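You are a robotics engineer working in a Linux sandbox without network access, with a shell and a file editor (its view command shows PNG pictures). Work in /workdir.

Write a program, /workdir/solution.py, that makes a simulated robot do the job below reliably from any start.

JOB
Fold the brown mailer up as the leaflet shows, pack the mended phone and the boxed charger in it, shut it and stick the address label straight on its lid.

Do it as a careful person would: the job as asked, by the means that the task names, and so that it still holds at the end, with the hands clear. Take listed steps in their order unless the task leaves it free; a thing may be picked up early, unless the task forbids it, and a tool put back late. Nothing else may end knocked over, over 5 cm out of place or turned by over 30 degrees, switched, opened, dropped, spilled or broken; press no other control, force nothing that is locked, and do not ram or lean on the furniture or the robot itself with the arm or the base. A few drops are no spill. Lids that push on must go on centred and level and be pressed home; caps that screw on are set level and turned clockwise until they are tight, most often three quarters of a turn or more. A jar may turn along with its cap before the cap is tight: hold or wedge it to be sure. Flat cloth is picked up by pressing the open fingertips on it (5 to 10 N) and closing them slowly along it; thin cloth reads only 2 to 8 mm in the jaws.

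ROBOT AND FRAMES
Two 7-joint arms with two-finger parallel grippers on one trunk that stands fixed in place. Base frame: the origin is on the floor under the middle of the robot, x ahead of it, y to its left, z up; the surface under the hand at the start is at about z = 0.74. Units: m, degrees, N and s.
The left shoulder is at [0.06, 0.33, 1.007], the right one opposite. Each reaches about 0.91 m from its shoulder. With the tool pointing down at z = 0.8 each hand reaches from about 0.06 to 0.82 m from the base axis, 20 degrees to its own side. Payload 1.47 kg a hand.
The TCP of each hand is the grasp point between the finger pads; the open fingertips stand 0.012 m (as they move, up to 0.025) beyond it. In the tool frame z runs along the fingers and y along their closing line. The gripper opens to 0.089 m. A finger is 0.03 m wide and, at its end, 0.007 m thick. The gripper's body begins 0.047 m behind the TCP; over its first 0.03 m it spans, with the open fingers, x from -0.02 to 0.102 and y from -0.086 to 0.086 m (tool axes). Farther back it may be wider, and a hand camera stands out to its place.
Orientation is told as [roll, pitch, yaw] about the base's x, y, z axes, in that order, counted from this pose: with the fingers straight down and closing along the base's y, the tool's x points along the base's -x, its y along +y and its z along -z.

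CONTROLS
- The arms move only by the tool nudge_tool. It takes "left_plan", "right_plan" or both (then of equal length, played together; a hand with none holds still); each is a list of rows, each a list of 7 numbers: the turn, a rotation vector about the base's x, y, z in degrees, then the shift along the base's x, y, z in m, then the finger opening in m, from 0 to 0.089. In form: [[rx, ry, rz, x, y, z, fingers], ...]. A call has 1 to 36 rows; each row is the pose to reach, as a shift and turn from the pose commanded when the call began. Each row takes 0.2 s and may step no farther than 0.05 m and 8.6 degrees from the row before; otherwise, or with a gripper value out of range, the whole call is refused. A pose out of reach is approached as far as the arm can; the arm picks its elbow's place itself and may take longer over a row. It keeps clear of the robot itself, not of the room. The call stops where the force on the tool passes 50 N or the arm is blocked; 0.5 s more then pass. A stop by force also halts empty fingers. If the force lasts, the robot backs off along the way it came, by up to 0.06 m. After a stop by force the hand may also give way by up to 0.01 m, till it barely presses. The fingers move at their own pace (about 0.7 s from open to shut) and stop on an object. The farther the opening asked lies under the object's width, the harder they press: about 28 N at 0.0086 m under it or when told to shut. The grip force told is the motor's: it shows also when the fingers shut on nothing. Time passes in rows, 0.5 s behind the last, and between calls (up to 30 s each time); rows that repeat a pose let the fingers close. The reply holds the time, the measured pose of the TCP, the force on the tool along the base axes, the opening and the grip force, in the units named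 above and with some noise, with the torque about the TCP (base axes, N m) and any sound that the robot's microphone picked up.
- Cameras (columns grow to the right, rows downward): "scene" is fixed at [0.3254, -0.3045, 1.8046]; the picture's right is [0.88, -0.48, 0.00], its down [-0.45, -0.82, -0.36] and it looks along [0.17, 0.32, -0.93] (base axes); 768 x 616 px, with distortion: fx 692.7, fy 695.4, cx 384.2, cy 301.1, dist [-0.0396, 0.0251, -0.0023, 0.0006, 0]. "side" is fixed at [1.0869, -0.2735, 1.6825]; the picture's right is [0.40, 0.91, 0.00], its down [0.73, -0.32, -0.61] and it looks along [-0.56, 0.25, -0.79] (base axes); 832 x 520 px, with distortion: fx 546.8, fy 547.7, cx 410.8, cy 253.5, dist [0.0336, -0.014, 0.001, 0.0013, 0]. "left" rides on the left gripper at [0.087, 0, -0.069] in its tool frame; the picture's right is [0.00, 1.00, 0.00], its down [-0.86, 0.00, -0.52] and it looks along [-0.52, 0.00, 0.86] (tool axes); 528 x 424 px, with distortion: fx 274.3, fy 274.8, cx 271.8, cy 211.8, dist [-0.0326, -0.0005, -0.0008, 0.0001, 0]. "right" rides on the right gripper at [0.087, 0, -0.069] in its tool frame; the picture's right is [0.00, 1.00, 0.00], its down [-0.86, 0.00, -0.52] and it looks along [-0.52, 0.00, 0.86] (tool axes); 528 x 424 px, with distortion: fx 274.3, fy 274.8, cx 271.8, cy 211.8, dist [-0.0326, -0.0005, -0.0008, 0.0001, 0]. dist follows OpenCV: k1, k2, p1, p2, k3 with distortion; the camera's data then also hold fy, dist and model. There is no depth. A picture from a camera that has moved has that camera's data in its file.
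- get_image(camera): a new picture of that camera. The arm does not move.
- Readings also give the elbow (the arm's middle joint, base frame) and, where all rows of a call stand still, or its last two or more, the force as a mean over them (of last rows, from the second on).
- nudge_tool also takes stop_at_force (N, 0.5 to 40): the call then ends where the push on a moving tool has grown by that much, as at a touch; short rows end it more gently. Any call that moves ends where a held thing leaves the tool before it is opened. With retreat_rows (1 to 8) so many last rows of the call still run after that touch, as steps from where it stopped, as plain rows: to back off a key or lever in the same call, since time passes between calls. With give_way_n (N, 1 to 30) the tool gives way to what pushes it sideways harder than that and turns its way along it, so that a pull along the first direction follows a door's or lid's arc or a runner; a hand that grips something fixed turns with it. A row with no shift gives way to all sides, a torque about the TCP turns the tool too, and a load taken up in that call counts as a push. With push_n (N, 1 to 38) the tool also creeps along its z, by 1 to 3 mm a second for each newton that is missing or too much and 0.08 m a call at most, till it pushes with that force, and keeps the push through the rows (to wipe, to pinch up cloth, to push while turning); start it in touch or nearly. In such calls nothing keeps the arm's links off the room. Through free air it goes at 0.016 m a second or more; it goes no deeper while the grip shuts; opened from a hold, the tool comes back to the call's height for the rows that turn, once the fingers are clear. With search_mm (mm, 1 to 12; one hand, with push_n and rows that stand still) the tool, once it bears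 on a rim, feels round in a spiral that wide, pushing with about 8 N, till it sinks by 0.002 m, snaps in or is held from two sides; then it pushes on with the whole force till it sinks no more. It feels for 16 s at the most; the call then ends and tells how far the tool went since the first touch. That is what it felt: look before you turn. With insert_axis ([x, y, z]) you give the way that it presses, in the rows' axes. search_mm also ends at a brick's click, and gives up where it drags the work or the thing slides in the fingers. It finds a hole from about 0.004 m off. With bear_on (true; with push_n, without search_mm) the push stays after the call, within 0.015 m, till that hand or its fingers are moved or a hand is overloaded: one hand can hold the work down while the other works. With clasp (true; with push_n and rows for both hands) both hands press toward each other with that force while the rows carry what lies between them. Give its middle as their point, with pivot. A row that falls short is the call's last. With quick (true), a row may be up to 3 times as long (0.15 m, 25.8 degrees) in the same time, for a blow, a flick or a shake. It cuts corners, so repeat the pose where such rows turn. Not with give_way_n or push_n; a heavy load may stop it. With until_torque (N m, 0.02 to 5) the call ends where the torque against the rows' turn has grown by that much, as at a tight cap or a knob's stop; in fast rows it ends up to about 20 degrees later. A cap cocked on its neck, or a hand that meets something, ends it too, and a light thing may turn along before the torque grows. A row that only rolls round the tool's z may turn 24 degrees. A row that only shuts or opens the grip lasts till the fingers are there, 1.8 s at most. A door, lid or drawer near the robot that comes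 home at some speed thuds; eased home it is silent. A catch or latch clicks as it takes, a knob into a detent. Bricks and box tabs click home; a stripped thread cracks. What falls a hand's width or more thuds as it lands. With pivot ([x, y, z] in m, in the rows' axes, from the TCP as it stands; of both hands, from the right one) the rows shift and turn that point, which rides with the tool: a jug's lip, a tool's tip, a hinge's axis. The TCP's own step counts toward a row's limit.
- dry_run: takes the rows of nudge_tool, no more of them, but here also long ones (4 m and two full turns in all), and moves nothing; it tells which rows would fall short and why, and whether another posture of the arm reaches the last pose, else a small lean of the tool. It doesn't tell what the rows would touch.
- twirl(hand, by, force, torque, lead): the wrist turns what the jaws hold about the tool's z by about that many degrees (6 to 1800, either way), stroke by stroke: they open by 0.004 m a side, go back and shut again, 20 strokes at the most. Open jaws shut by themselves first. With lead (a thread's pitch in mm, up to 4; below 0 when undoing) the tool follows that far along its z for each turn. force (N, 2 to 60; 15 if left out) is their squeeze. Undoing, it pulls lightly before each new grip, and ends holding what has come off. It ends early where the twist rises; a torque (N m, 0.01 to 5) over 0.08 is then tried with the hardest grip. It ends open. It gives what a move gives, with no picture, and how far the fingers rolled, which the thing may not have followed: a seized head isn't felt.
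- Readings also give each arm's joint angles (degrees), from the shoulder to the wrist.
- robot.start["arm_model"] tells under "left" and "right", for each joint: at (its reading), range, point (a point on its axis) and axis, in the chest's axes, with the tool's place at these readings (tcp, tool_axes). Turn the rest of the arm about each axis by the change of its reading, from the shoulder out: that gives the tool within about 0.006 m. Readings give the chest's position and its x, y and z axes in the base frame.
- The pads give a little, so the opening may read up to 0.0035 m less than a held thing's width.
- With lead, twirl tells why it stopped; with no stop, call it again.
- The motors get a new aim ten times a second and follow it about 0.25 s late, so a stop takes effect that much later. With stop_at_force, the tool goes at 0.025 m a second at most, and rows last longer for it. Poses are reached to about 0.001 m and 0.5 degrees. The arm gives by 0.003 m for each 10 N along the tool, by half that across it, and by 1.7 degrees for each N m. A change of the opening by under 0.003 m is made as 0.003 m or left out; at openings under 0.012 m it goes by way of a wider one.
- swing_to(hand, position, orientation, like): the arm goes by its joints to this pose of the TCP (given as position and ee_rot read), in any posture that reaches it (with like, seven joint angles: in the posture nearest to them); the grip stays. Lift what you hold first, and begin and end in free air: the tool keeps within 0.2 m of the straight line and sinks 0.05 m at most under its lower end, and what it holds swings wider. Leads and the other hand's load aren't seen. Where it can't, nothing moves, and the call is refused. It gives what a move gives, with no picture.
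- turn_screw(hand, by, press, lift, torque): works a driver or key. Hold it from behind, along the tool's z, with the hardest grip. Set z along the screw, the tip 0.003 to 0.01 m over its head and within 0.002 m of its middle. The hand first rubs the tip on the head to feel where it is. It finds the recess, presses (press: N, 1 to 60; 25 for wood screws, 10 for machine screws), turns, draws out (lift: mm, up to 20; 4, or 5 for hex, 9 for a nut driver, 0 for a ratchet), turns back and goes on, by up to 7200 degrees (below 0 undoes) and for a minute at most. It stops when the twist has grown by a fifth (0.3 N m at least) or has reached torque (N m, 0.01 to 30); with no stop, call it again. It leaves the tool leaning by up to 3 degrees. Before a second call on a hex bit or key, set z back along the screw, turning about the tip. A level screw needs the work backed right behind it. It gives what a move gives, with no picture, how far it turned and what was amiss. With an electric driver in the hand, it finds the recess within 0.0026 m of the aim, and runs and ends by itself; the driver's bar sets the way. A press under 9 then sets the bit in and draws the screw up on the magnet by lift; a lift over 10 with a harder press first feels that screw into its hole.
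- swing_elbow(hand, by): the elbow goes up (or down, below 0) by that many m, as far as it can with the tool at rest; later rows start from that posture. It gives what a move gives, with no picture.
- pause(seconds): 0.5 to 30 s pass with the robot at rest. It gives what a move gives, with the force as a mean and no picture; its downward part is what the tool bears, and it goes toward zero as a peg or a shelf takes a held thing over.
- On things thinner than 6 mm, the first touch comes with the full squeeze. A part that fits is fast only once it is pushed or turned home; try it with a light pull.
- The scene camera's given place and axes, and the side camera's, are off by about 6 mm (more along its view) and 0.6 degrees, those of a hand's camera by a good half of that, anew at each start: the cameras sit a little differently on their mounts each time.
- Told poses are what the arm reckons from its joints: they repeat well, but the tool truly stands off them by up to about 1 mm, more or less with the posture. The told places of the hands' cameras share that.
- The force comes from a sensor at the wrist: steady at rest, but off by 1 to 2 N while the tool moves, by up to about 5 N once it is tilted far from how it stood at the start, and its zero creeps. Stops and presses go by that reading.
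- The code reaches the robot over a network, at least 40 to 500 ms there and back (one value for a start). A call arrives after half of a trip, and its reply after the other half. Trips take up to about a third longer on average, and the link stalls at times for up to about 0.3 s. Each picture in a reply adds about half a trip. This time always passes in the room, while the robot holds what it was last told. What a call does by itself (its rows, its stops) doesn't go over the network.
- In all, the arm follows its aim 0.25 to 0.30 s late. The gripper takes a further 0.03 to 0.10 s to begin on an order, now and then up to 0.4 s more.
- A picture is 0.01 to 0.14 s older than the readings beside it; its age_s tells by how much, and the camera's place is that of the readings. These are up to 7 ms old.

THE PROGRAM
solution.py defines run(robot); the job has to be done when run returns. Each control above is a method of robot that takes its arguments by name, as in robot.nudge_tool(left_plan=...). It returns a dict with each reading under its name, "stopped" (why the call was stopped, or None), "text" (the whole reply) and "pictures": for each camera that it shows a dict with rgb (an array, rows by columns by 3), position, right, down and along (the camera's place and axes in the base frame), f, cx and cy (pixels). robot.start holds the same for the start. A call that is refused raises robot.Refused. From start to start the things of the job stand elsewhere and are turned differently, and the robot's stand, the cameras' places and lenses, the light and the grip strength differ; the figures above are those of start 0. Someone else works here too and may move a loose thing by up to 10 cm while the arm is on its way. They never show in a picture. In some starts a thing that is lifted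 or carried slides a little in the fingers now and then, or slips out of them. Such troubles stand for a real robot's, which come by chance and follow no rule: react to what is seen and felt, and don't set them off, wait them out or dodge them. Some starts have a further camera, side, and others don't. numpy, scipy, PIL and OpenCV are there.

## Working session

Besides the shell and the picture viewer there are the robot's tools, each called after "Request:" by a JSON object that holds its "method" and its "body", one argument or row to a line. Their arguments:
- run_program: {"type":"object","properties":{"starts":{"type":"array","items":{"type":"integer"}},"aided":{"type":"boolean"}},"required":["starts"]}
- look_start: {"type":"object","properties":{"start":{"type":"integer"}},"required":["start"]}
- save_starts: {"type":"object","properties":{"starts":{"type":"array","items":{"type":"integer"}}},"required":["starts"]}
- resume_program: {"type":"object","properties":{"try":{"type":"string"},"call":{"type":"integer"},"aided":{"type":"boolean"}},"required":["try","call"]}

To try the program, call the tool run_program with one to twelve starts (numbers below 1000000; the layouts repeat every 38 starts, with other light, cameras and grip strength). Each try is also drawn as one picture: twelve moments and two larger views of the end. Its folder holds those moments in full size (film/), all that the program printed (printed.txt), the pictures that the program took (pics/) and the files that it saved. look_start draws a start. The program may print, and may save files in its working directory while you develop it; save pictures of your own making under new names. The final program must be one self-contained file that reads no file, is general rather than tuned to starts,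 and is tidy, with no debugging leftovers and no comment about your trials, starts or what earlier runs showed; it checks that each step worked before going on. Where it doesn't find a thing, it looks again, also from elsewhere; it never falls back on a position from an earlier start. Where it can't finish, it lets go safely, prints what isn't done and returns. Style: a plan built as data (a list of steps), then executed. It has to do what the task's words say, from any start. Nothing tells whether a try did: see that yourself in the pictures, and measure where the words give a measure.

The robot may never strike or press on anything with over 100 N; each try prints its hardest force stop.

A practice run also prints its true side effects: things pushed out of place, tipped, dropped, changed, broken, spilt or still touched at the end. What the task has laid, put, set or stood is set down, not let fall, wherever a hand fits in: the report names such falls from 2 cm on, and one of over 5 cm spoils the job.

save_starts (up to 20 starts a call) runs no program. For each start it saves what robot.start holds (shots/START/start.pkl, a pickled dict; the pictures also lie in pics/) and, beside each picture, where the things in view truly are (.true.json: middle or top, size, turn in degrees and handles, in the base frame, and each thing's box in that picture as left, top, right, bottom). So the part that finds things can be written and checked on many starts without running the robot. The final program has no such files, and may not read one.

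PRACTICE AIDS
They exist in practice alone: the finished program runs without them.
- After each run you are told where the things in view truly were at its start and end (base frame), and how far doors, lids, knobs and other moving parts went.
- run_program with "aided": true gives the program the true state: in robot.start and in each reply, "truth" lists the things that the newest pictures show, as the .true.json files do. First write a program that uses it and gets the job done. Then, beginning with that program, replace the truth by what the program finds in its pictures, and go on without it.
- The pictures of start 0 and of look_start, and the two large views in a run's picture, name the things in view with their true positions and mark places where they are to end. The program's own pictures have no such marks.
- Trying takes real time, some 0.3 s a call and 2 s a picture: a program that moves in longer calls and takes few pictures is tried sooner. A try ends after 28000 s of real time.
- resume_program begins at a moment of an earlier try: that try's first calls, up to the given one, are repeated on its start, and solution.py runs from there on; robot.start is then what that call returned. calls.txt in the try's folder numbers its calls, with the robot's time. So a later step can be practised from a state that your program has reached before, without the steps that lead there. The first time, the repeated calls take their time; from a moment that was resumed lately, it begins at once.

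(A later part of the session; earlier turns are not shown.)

Request:
{"method": "run_program", "body": {
  "starts": [54321,77777,250003,999001]
}}

```text
start 54321: the program ran to its end; ended at 768 s after 489 calls; force stops 0; side effects: none; picture: runs/111_start54321/film.png
truly, at the start (base frame, m): brown mailer middle [0.496, 0.056, 0.741], turned -87.0 degrees; mended phone middle [0.534, -0.335, 0.754], turned 57.0 degrees; brown mailer inside top [0.5, 0.056, 0.743], turned -87.0 degrees; boxed charger middle [0.632, -0.399, 0.756], turned 57.0 degrees; address label middle [0.567, 0.328, 0.815], turned -102.0 degrees; brown mailer left front ear middle [0.409, 0.163, 0.741], turned to -0.0 degrees (shut 90.0, open 0.0); brown mailer left outer wall middle [0.489, 0.18, 0.741], turned to -0.0 degrees (shut 90.0, open 0.0); brown mailer left wall top middle [0.487, 0.213, 0.741], turned to -0.0 degrees (shut 90.0, open 0.0); brown mailer front wall middle [0.415, 0.051, 0.741], turned to 0.0 degrees (shut 90.0, open 0.0); brown mailer left inner wall middle [0.485, 0.246, 0.741], turned to -0.0 degrees (shut 90.0, open 0.0); brown mailer left back ear middle [0.57, 0.173, 0.741], turned to 0.0 degrees (shut 90.0, open 0.0); brown mailer back wall middle [0.578, 0.061, 0.741], turned to -0.0 degrees (shut 90.0, open 0.0); brown mailer right front ear middle [0.423, -0.061, 0.741], turned to -0.0 degrees (shut 90.0, open 0.0); brown mailer left lid wing middle [0.652, 0.17, 0.741], turned to 0.0 degrees (shut 90.0, open 0.0); brown mailer right outer wall middle [0.504, -0.068, 0.741], turned to -0.0 degrees (shut 90.0, open 0.0); label feeder middle [0.626, 0.315, 0.777], turned -102.0 degrees
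truly, at the end (base frame, m): brown mailer middle [0.501, -0.023, 0.741], turned -89.0 degrees; mended phone middle [0.5, -0.023, 0.751], turned 1.0 degrees; brown mailer inside top [0.505, -0.023, 0.743], turned -89.0 degrees; boxed charger middle [0.501, -0.023, 0.769], turned 91.0 degrees; address label middle [0.498, -0.023, 0.802], turned -90.0 degrees; brown mailer right wall top middle [0.502, -0.113, 0.802], turned to 92.7 degrees (shut 90.0, open 0.0); brown mailer right outer wall middle [0.502, -0.117, 0.772], turned to 89.6 degrees (shut 90.0, open 0.0); brown mailer right lid wing middle [0.503, -0.104, 0.778], turned to 93.3 degrees (shut 90.0, open 0.0); brown mailer right inner wall middle [0.502, -0.11, 0.773], turned to 86.6 degrees (shut 90.0, open 0.0); brown mailer right front ear middle [0.473, -0.114, 0.771], turned to 89.4 degrees (shut 90.0, open 0.0); brown mailer right back ear middle [0.53, -0.113, 0.77], turned to 89.5 degrees (shut 90.0, open 0.0); brown mailer left wall top middle [0.499, 0.067, 0.802], turned to 92.0 degrees (shut 90.0, open 0.0); brown mailer left lid wing middle [0.501, 0.058, 0.778], turned to 93.0 degrees (shut 90.0, open 0.0); brown mailer lid middle [0.501, -0.023, 0.8], turned to 91.5 degrees (shut 90.0, open 0.0); brown mailer left outer wall middle [0.499, 0.07, 0.772], turned to 89.6 degrees (shut 90.0, open 0.0); brown mailer left inner wall middle [0.499, 0.063, 0.773], turned to 87.3 degrees (shut 90.0, open 0.0)
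truly, parts that move: brown mailer left front ear turns from 90 (shut) to 0 (open) degrees: -0 at the start, -9.9 to 166.8 on the way, 89.4 at the end; brown mailer left outer wall turns from 90 (shut) to 0 (open) degrees: -0 at the start, -0 to 90.5 on the way, 89.6 at the end; brown mailer left wall top turns from 90 (shut) to 0 (open) degrees: -0 at the start, -10.6 to 94.1 on the way, 92 at the end; brown mailer front wall turns from 90 (shut) to 0 (open) degrees: 0 at the start, -0.2 to 139.7 on the way, 89.3 at the end; brown mailer left inner wall turns from 90 (shut) to 0 (open) degrees: -0 at the start, -0 to 121 on the way, 87.3 at the end; brown mailer left back ear turns from 90 (shut) to 0 (open) degrees: 0 at the start, -30.6 to 146.7 on the way, 89.5 at the end; brown mailer back wall turns from 90 (shut) to 0 (open) degrees: -0 at the start, -0.1 to 148 on the way, 91.2 at the end; brown mailer right front ear turns from 90 (shut) to 0 (open) degrees: -0 at the start, -9.9 to 170.4 on the way, 89.4 at the end
find the things: done
crease the back wall: done
stand the back wall up: done
stand the front wall up: done
fold the right front ear in: done
fold the right back ear in: done
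raise the right side: done
fold the left front ear in: done
fold the left back ear in: done
raise the left side: done
stand the long walls upright: done
roll the left wall down and lock it: done
roll the right wall down and lock it: done
set the box where there is room: done
fold the left wing: done
fold the right wing: done
fold the tuck flap: done
pack the phone: done
pack the charger: done
shut the lid: done
lay the label on the lid: done
The label lies 2 mm off the middle of the lid and 1.1 degrees askew.
press the label down: done

start 77777: the program ran to its end; ended at 725 s after 507 calls; force stops 0; side effects: none; picture: runs/111_start77777/film.png
truly, at the start (base frame, m): brown mailer middle [0.535, 0.073, 0.741], turned -145.0 degrees; mended phone middle [0.611, -0.294, 0.754], turned -66.0 degrees; brown mailer inside top [0.537, 0.07, 0.743], turned -145.0 degrees; boxed charger middle [0.504, -0.341, 0.756], turned -66.0 degrees; address label middle [0.51, 0.375, 0.815], turned -94.0 degrees; brown mailer front wall middle [0.488, 0.14, 0.741], turned to 0.0 degrees (shut 90.0, open 0.0); brown mailer left front ear middle [0.581, 0.204, 0.741], turned to -0.0 degrees (shut 90.0, open 0.0); label feeder middle [0.57, 0.371, 0.777], turned -94.0 degrees; brown mailer left outer wall middle [0.637, 0.144, 0.741], turned to -0.0 degrees (shut 90.0, open 0.0); brown mailer right front ear middle [0.397, 0.075, 0.741], turned to -0.0 degrees (shut 90.0, open 0.0); brown mailer left wall top middle [0.664, 0.164, 0.741], turned to -0.0 degrees (shut 90.0, open 0.0); brown mailer right lid wing middle [0.543, -0.12, 0.741], turned to 0.0 degrees (shut 90.0, open 0.0); brown mailer right back ear middle [0.489, -0.057, 0.741], turned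 to 0.0 degrees (shut 90.0, open 0.0); brown mailer right inner wall middle [0.379, -0.036, 0.741], turned to -0.0 degrees (shut 90.0, open 0.0); brown mailer left inner wall middle [0.691, 0.183, 0.741], turned to -0.0 degrees (shut 90.0, open 0.0); brown mailer right wall top middle [0.406, -0.017, 0.741], turned to -0.0 degrees (shut 90.0, open 0.0)
truly, at the end (base frame, m): brown mailer middle [0.5, -0.025, 0.741], turned -90.0 degrees; mended phone middle [0.5, -0.025, 0.751], turned 0.0 degrees; brown mailer inside top [0.504, -0.025, 0.743], turned -90.0 degrees; boxed charger middle [0.502, -0.025, 0.769], turned -90.0 degrees; address label middle [0.504, -0.025, 0.802], turned -90.0 degrees; brown mailer right wall top middle [0.5, -0.115, 0.802], turned to 91.5 degrees (shut 90.0, open 0.0); brown mailer right outer wall middle [0.5, -0.118, 0.772], turned to 89.6 degrees (shut 90.0, open 0.0); brown mailer right lid wing middle [0.501, -0.105, 0.778], turned to 92.8 degrees (shut 90.0, open 0.0); brown mailer right inner wall middle [0.5, -0.111, 0.773], turned to 87.8 degrees (shut 90.0, open 0.0); brown mailer right front ear middle [0.47, -0.115, 0.771], turned to 89.4 degrees (shut 90.0, open 0.0); brown mailer right back ear middle [0.528, -0.115, 0.77], turned to 89.5 degrees (shut 90.0, open 0.0); brown mailer left wall top middle [0.5, 0.066, 0.803], turned to 90.4 degrees (shut 90.0, open 0.0); brown mailer left lid wing middle [0.501, 0.056, 0.778], turned to 92.6 degrees (shut 90.0, open 0.0); brown mailer lid middle [0.5, -0.025, 0.8], turned to 91.5 degrees (shut 90.0, open 0.0); brown mailer left outer wall middle [0.5, 0.069, 0.772], turned to 89.5 degrees (shut 90.0, open 0.0); brown mailer left inner wall middle [0.5, 0.062, 0.773],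 turned to 88.9 degrees (shut 90.0, open 0.0)
truly, parts that move: brown mailer front wall turns from 90 (shut) to 0 (open) degrees: 0 at the start, -0.2 to 142.4 on the way, 89.3 at the end; brown mailer left front ear turns from 90 (shut) to 0 (open) degrees: -0 at the start, -16.3 to 163.7 on the way, 89.4 at the end; brown mailer left outer wall turns from 90 (shut) to 0 (open) degrees: -0 at the start, -0 to 90.5 on the way, 89.5 at the end; brown mailer right front ear turns from 90 (shut) to 0 (open) degrees: -0 at the start, -16.3 to 162.9 on the way, 89.4 at the end; brown mailer left wall top turns from 90 (shut) to 0 (open) degrees: -0 at the start, -1.3 to 92.6 on the way, 90.4 at the end; brown mailer right lid wing turns from 90 (shut) to 0 (open) degrees: 0 at the start, 0 to 172 on the way, 92.8 at the end; brown mailer right back ear turns from 90 (shut) to 0 (open) degrees: 0 at the start, -29.8 to 150.9 on the way, 89.5 at the end; brown mailer right inner wall turns from 90 (shut) to 0 (open) degrees: -0 at the start, -0 to 123.7 on the way, 87.8 at the end
find the things: done
crease the back wall: done
stand the back wall up: done
stand the front wall up: done
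fold the right front ear in: done
fold the right back ear in: done
raise the right side: done
fold the left front ear in: stopped (right hand): the held thing left the tool; the commanded pose is now the measured one
fold the left front ear in: done
fold the left back ear in: done
raise the left side: done
stand the long walls upright: done
roll the left wall down and lock it: done
roll the right wall down and lock it: done
set the box where there is room: done
fold the left wing: done
fold the right wing: done
fold the tuck flap: done
pack the phone: done
pack the charger: done
shut the lid: done
lay the label on the lid: done
The label lies 4 mm off the middle of the lid and 0.0 degrees askew.
press the label down: done

start 250003: the program ran to its end; ended at 874 s after 472 calls; force stops 0; side effects: none; picture: runs/111_start250003/film.png
truly, at the start (base frame, m): brown mailer middle [0.581, -0.116, 0.741], turned -41.0 degrees; mended phone middle [0.507, -0.493, 0.754], turned 163.0 degrees; brown mailer inside top [0.584, -0.113, 0.743], turned -41.0 degrees; boxed charger middle [0.541, -0.381, 0.756], turned 163.0 degrees; address label middle [0.616, 0.173, 0.815], turned -61.0 degrees; brown mailer left inner wall middle [0.438, 0.01, 0.741], turned to -0.0 degrees (shut 90.0, open 0.0); brown mailer left wall top middle [0.463, -0.012, 0.741], turned to -0.0 degrees (shut 90.0, open 0.0); brown mailer left outer wall middle [0.488, -0.034, 0.741], turned to -0.0 degrees (shut 90.0, open 0.0); brown mailer left back ear middle [0.55, 0.019, 0.741], turned to 0.0 degrees (shut 90.0, open 0.0); brown mailer left front ear middle [0.444, -0.102, 0.741], turned to -0.0 degrees (shut 90.0, open 0.0); brown mailer left lid wing middle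 [0.611, 0.074, 0.741], turned to 0.0 degrees (shut 90.0, open 0.0); yellow job board middle [0.523, -0.441, 0.743], turned 163.0 degrees; brown mailer back wall middle [0.636, -0.055, 0.741], turned to -0.0 degrees (shut 90.0, open 0.0); brown mailer front wall middle [0.527, -0.178, 0.741], turned to 0.0 degrees (shut 90.0, open 0.0); brown mailer lid middle [0.689, 0.005, 0.741], turned to -0.0 degrees (shut 90.0, open 0.0); label feeder middle [0.669, 0.203, 0.777], turned -61.0 degrees
truly, at the end (base frame, m): brown mailer middle [0.462, -0.049, 0.741], turned -90.0 degrees; mended phone middle [0.46, -0.049, 0.751], turned -179.0 degrees; brown mailer inside top [0.466, -0.049, 0.743], turned -90.0 degrees; boxed charger middle [0.462, -0.049, 0.769], turned 90.0 degrees; address label middle [0.464, -0.049, 0.802], turned -90.0 degrees; brown mailer right wall top middle [0.462, -0.139, 0.802], turned to 92.5 degrees (shut 90.0, open 0.0); brown mailer right outer wall middle [0.462, -0.142, 0.772], turned to 89.6 degrees (shut 90.0, open 0.0); brown mailer right lid wing middle [0.463, -0.129, 0.778], turned to 93.7 degrees (shut 90.0, open 0.0); brown mailer right inner wall middle [0.462, -0.135, 0.773], turned to 86.9 degrees (shut 90.0, open 0.0); brown mailer right front ear middle [0.433, -0.139, 0.771], turned to 89.4 degrees (shut 90.0, open 0.0); brown mailer right back ear middle [0.49, -0.139, 0.77], turned to 89.5 degrees (shut 90.0, open 0.0); brown mailer left wall top middle [0.462, 0.041, 0.802], turned to 91.7 degrees (shut 90.0, open 0.0); brown mailer left lid wing middle [0.463, 0.032, 0.778], turned to 93.8 degrees (shut 90.0, open 0.0); brown mailer lid middle [0.462, -0.049, 0.8], turned to 91.5 degrees (shut 90.0, open 0.0); brown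 mailer left front ear middle [0.433, 0.041, 0.771], turned to 89.4 degrees (shut 90.0, open 0.0); brown mailer left outer wall middle [0.462, 0.045, 0.772], turned to 89.6 degrees (shut 90.0, open 0.0)
truly, parts that move: brown mailer left inner wall turns from 90 (shut) to 0 (open) degrees: -0 at the start, -0 to 124.2 on the way, 87.6 at the end; brown mailer left wall top turns from 90 (shut) to 0 (open) degrees: -0 at the start, -3.4 to 94.5 on the way, 91.7 at the end; brown mailer left outer wall turns from 90 (shut) to 0 (open) degrees: -0 at the start, -0 to 90.5 on the way, 89.6 at the end; brown mailer left back ear turns from 90 (shut) to 0 (open) degrees: 0 at the start, -31.6 to 147.3 on the way, 89.5 at the end; brown mailer left front ear turns from 90 (shut) to 0 (open) degrees: -0 at the start, -13.5 to 167.8 on the way, 89.4 at the end; brown mailer left lid wing turns from 90 (shut) to 0 (open) degrees: 0 at the start, 0 to 172 on the way, 93.8 at the end; brown mailer back wall turns from 90 (shut) to 0 (open) degrees: -0 at the start, -0 to 148.2 on the way, 91.2 at the end; brown mailer front wall turns from 90 (shut) to 0 (open) degrees: 0 at the start, -0.2 to 141.4 on the way, 89.3 at the end
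find the things: done
crease the back wall: done
stand the back wall up: done
stand the front wall up: done
fold the right front ear in: done
fold the right back ear in: done
raise the right side: done
fold the left front ear in: done
fold the left back ear in: done
raise the left side: done
stand the long walls upright: done
roll the left wall down and lock it: done
roll the right wall down and lock it: done
set the box where there is room: done
fold the left wing: done
fold the right wing: done
fold the tuck flap: done
pack the phone: done
pack the charger: done
shut the lid: done
lay the label on the lid: done
The label lies 3 mm off the middle of the lid and 0.3 degrees askew.
press the label down: done

start 999001: the program ran to its end; ended at 891 s after 531 calls; force stops 0; side effects: none; picture: runs/111_start999001/film.png
truly, at the start (base frame, m): brown mailer middle [0.496, 0.056, 0.741], turned -87.0 degrees; mended phone middle [0.534, -0.335, 0.754], turned 57.0 degrees; brown mailer inside top [0.5, 0.056, 0.743], turned -87.0 degrees; boxed charger middle [0.632, -0.399, 0.756], turned 57.0 degrees; address label middle [0.567, 0.328, 0.815], turned -102.0 degrees; brown mailer left front ear middle [0.409, 0.163, 0.741], turned to -0.0 degrees (shut 90.0, open 0.0); brown mailer left outer wall middle [0.489, 0.18, 0.741], turned to -0.0 degrees (shut 90.0, open 0.0); brown mailer left wall top middle [0.487, 0.213, 0.741], turned to -0.0 degrees (shut 90.0, open 0.0); brown mailer right inner wall middle [0.508, -0.135, 0.741], turned to -0.0 degrees (shut 90.0, open 0.0); brown mailer left inner wall middle [0.485, 0.246, 0.741], turned to -0.0 degrees (shut 90.0, open 0.0); brown mailer right wall top middle [0.506, -0.102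, 0.741], turned to -0.0 degrees (shut 90.0, open 0.0); brown mailer right front ear middle [0.423, -0.061, 0.741], turned to -0.0 degrees (shut 90.0, open 0.0); brown mailer front wall middle [0.415, 0.051, 0.741], turned to 0.0 degrees (shut 90.0, open 0.0); brown mailer right outer wall middle [0.504, -0.068, 0.741], turned to -0.0 degrees (shut 90.0, open 0.0); brown mailer left back ear middle [0.57, 0.173, 0.741], turned to 0.0 degrees (shut 90.0, open 0.0); brown mailer back wall middle [0.578, 0.061, 0.741], turned to -0.0 degrees (shut 90.0, open 0.0)
truly, at the end (base frame, m): brown mailer middle [0.49, -0.021, 0.741], turned -89.0 degrees; mended phone middle [0.489, -0.022, 0.751], turned 0.0 degrees; brown mailer inside top [0.494, -0.021, 0.743], turned -89.0 degrees; boxed charger middle [0.49, -0.022, 0.769], turned 91.0 degrees; address label middle [0.492, -0.021, 0.802], turned -89.0 degrees; brown mailer right wall top middle [0.491, -0.111, 0.802], turned to 93.1 degrees (shut 90.0, open 0.0); brown mailer right lid wing middle [0.492, -0.102, 0.778], turned to 91.8 degrees (shut 90.0, open 0.0); brown mailer right outer wall middle [0.491, -0.115, 0.772], turned to 89.6 degrees (shut 90.0, open 0.0); brown mailer right inner wall middle [0.491, -0.107, 0.772], turned to 86.2 degrees (shut 90.0, open 0.0); brown mailer right front ear middle [0.462, -0.112, 0.771], turned to 89.4 degrees (shut 90.0, open 0.0); brown mailer right back ear middle [0.519, -0.111, 0.77], turned to 89.5 degrees (shut 90.0, open 0.0); brown mailer left wall top middle [0.488, 0.069, 0.802], turned to 91.6 degrees (shut 90.0, open 0.0); brown mailer left lid wing middle [0.49, 0.06, 0.778], turned to 93.2 degrees (shut 90.0, open 0.0); brown mailer lid middle [0.49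, -0.021, 0.8], turned to 91.5 degrees (shut 90.0, open 0.0); brown mailer left outer wall middle [0.488, 0.072, 0.772], turned to 89.6 degrees (shut 90.0, open 0.0); brown mailer left inner wall middle [0.488, 0.065, 0.773], turned to 87.7 degrees (shut 90.0, open 0.0)
truly, parts that move: brown mailer left front ear turns from 90 (shut) to 0 (open) degrees: -0 at the start, -8.6 to 172 on the way, 89.4 at the end; brown mailer left outer wall turns from 90 (shut) to 0 (open) degrees: -0 at the start, -0 to 90.5 on the way, 89.6 at the end; brown mailer left wall top turns from 90 (shut) to 0 (open) degrees: -0 at the start, -0 to 94.5 on the way, 91.6 at the end; brown mailer right inner wall turns from 90 (shut) to 0 (open) degrees: -0 at the start, -0 to 112.9 on the way, 86.2 at the end; brown mailer left inner wall turns from 90 (shut) to 0 (open) degrees: -0 at the start, -0 to 119.7 on the way, 87.7 at the end; brown mailer right wall top turns from 90 (shut) to 0 (open) degrees: -0 at the start, -0 to 99.4 on the way, 93.1 at the end; brown mailer right front ear turns from 90 (shut) to 0 (open) degrees: -0 at the start, -8.6 to 171.6 on the way, 89.4 at the end; brown mailer front wall turns from 90 (shut) to 0 (open) degrees: 0 at the start, -0.2 to 139 on the way, 89.3 at the end
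find the things: done
crease the back wall: done
stand the back wall up: done
stand the front wall up: done
fold the right front ear in: done
fold the right back ear in: done
raise the right side: done
fold the left front ear in: done
fold the left back ear in: done
raise the left side: done
stand the long walls upright: done
roll the left wall down and lock it: done
roll the right wall down and lock it: done
set the box where there is room: done
fold the left wing: done
fold the right wing: done
fold the tuck flap: done
pack the phone: stopped in row 7 (right hand): the held thing left the tool; the commanded pose is now the measured one
pack the phone: done
pack the charger: stopped in row 10 (right hand): the held thing left the tool; the commanded pose is now the measured one
pack the charger: done
shut the lid: done
lay the label on the lid: done
The label lies 3 mm off the middle of the lid and 0.4 degrees askew.
press the label down: done
```

View /workdir/runs/111_start999001/film.png

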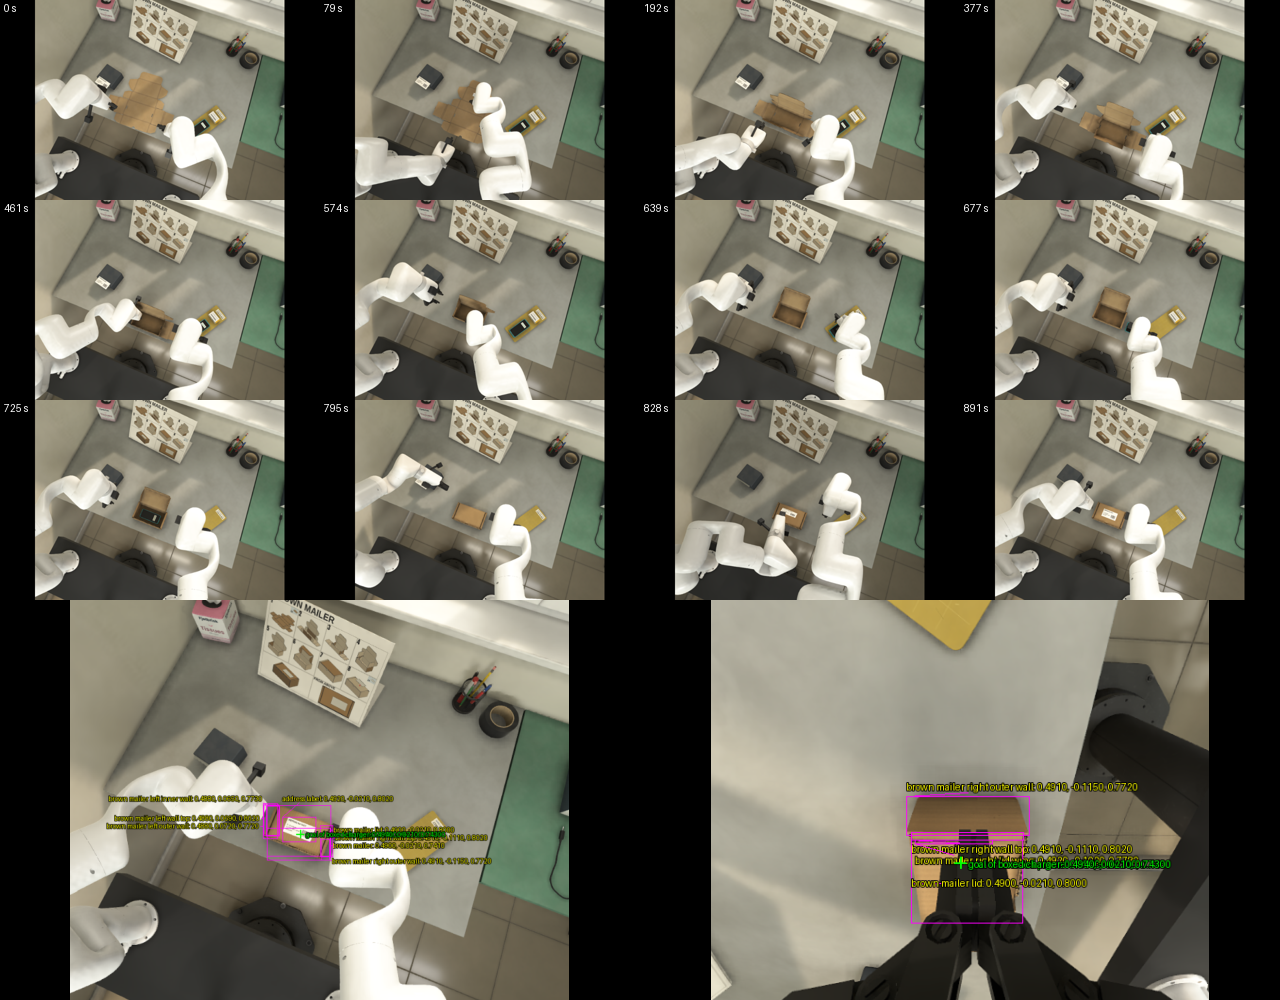

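```bash
cd /workdir; cmp solution.py dev/final_v3.py && cmp solution.py runs/111_start999001/solution.py && echo "solution.py = tested build"; grep -n -E "open\(|pickle|truth|job\.note|1040|1049" solution.py; python - <<'EOF'
import glob,cv2,numpy as np
ims=[]
for r in sorted(glob.glob('/workdir/runs/109_*')+glob.glob('/workdir/runs/110_*')+glob.glob('/workdir/runs/111_*')):
    f=sorted(glob.glob(r+'/pics/*_left.png'),key=lambda f:int(f.split('/')[-1].split('_')[0]))[-1]
    im=cv2.imread(f)[20:260,228:528].copy(); im=cv2.resize(im,(450,360)); cv2.putText(im,r.split('start')[1],(5,22),0,.7,(0,255,255),2); ims.append(im)
cv2.imwrite('/workdir/dev/m.png',np.vstack([np.hstack(ims[i:i+4]) for i in (0,4,8)]))
EOF
```

```text
solution.py = tested build
```

View /workdir/dev/m.png

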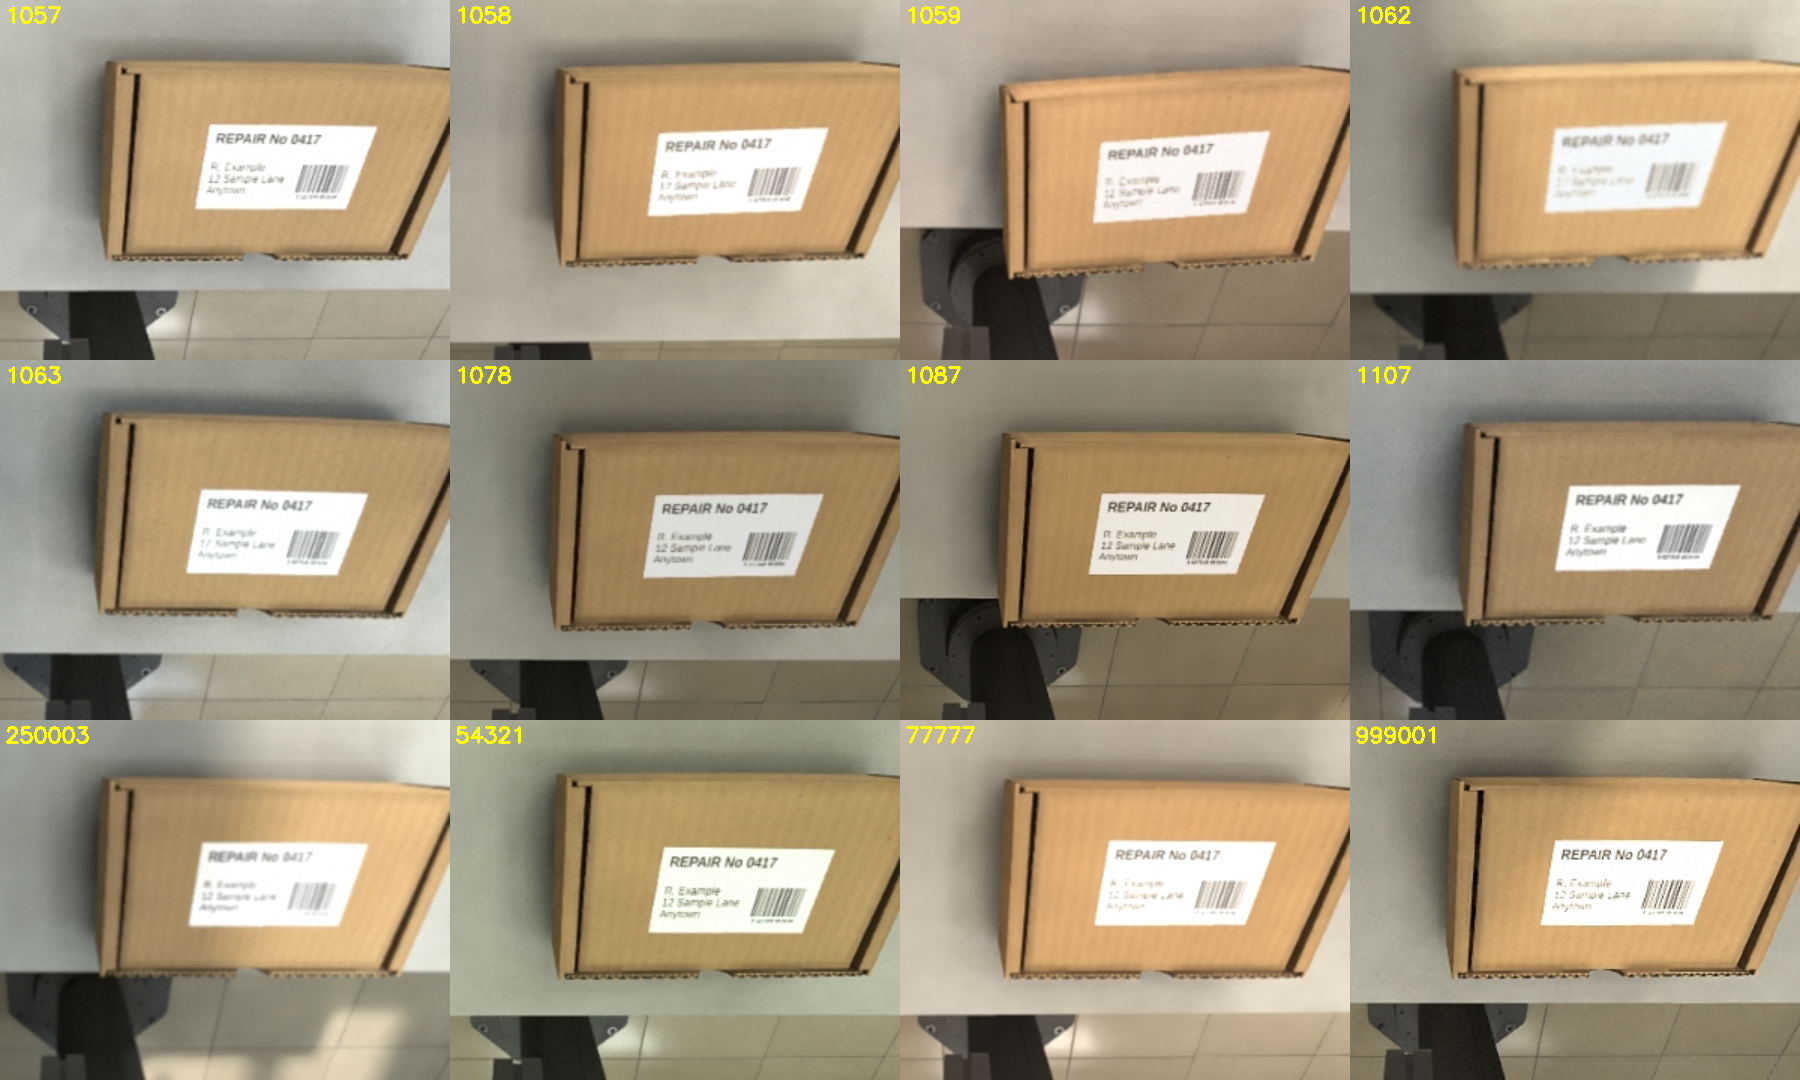

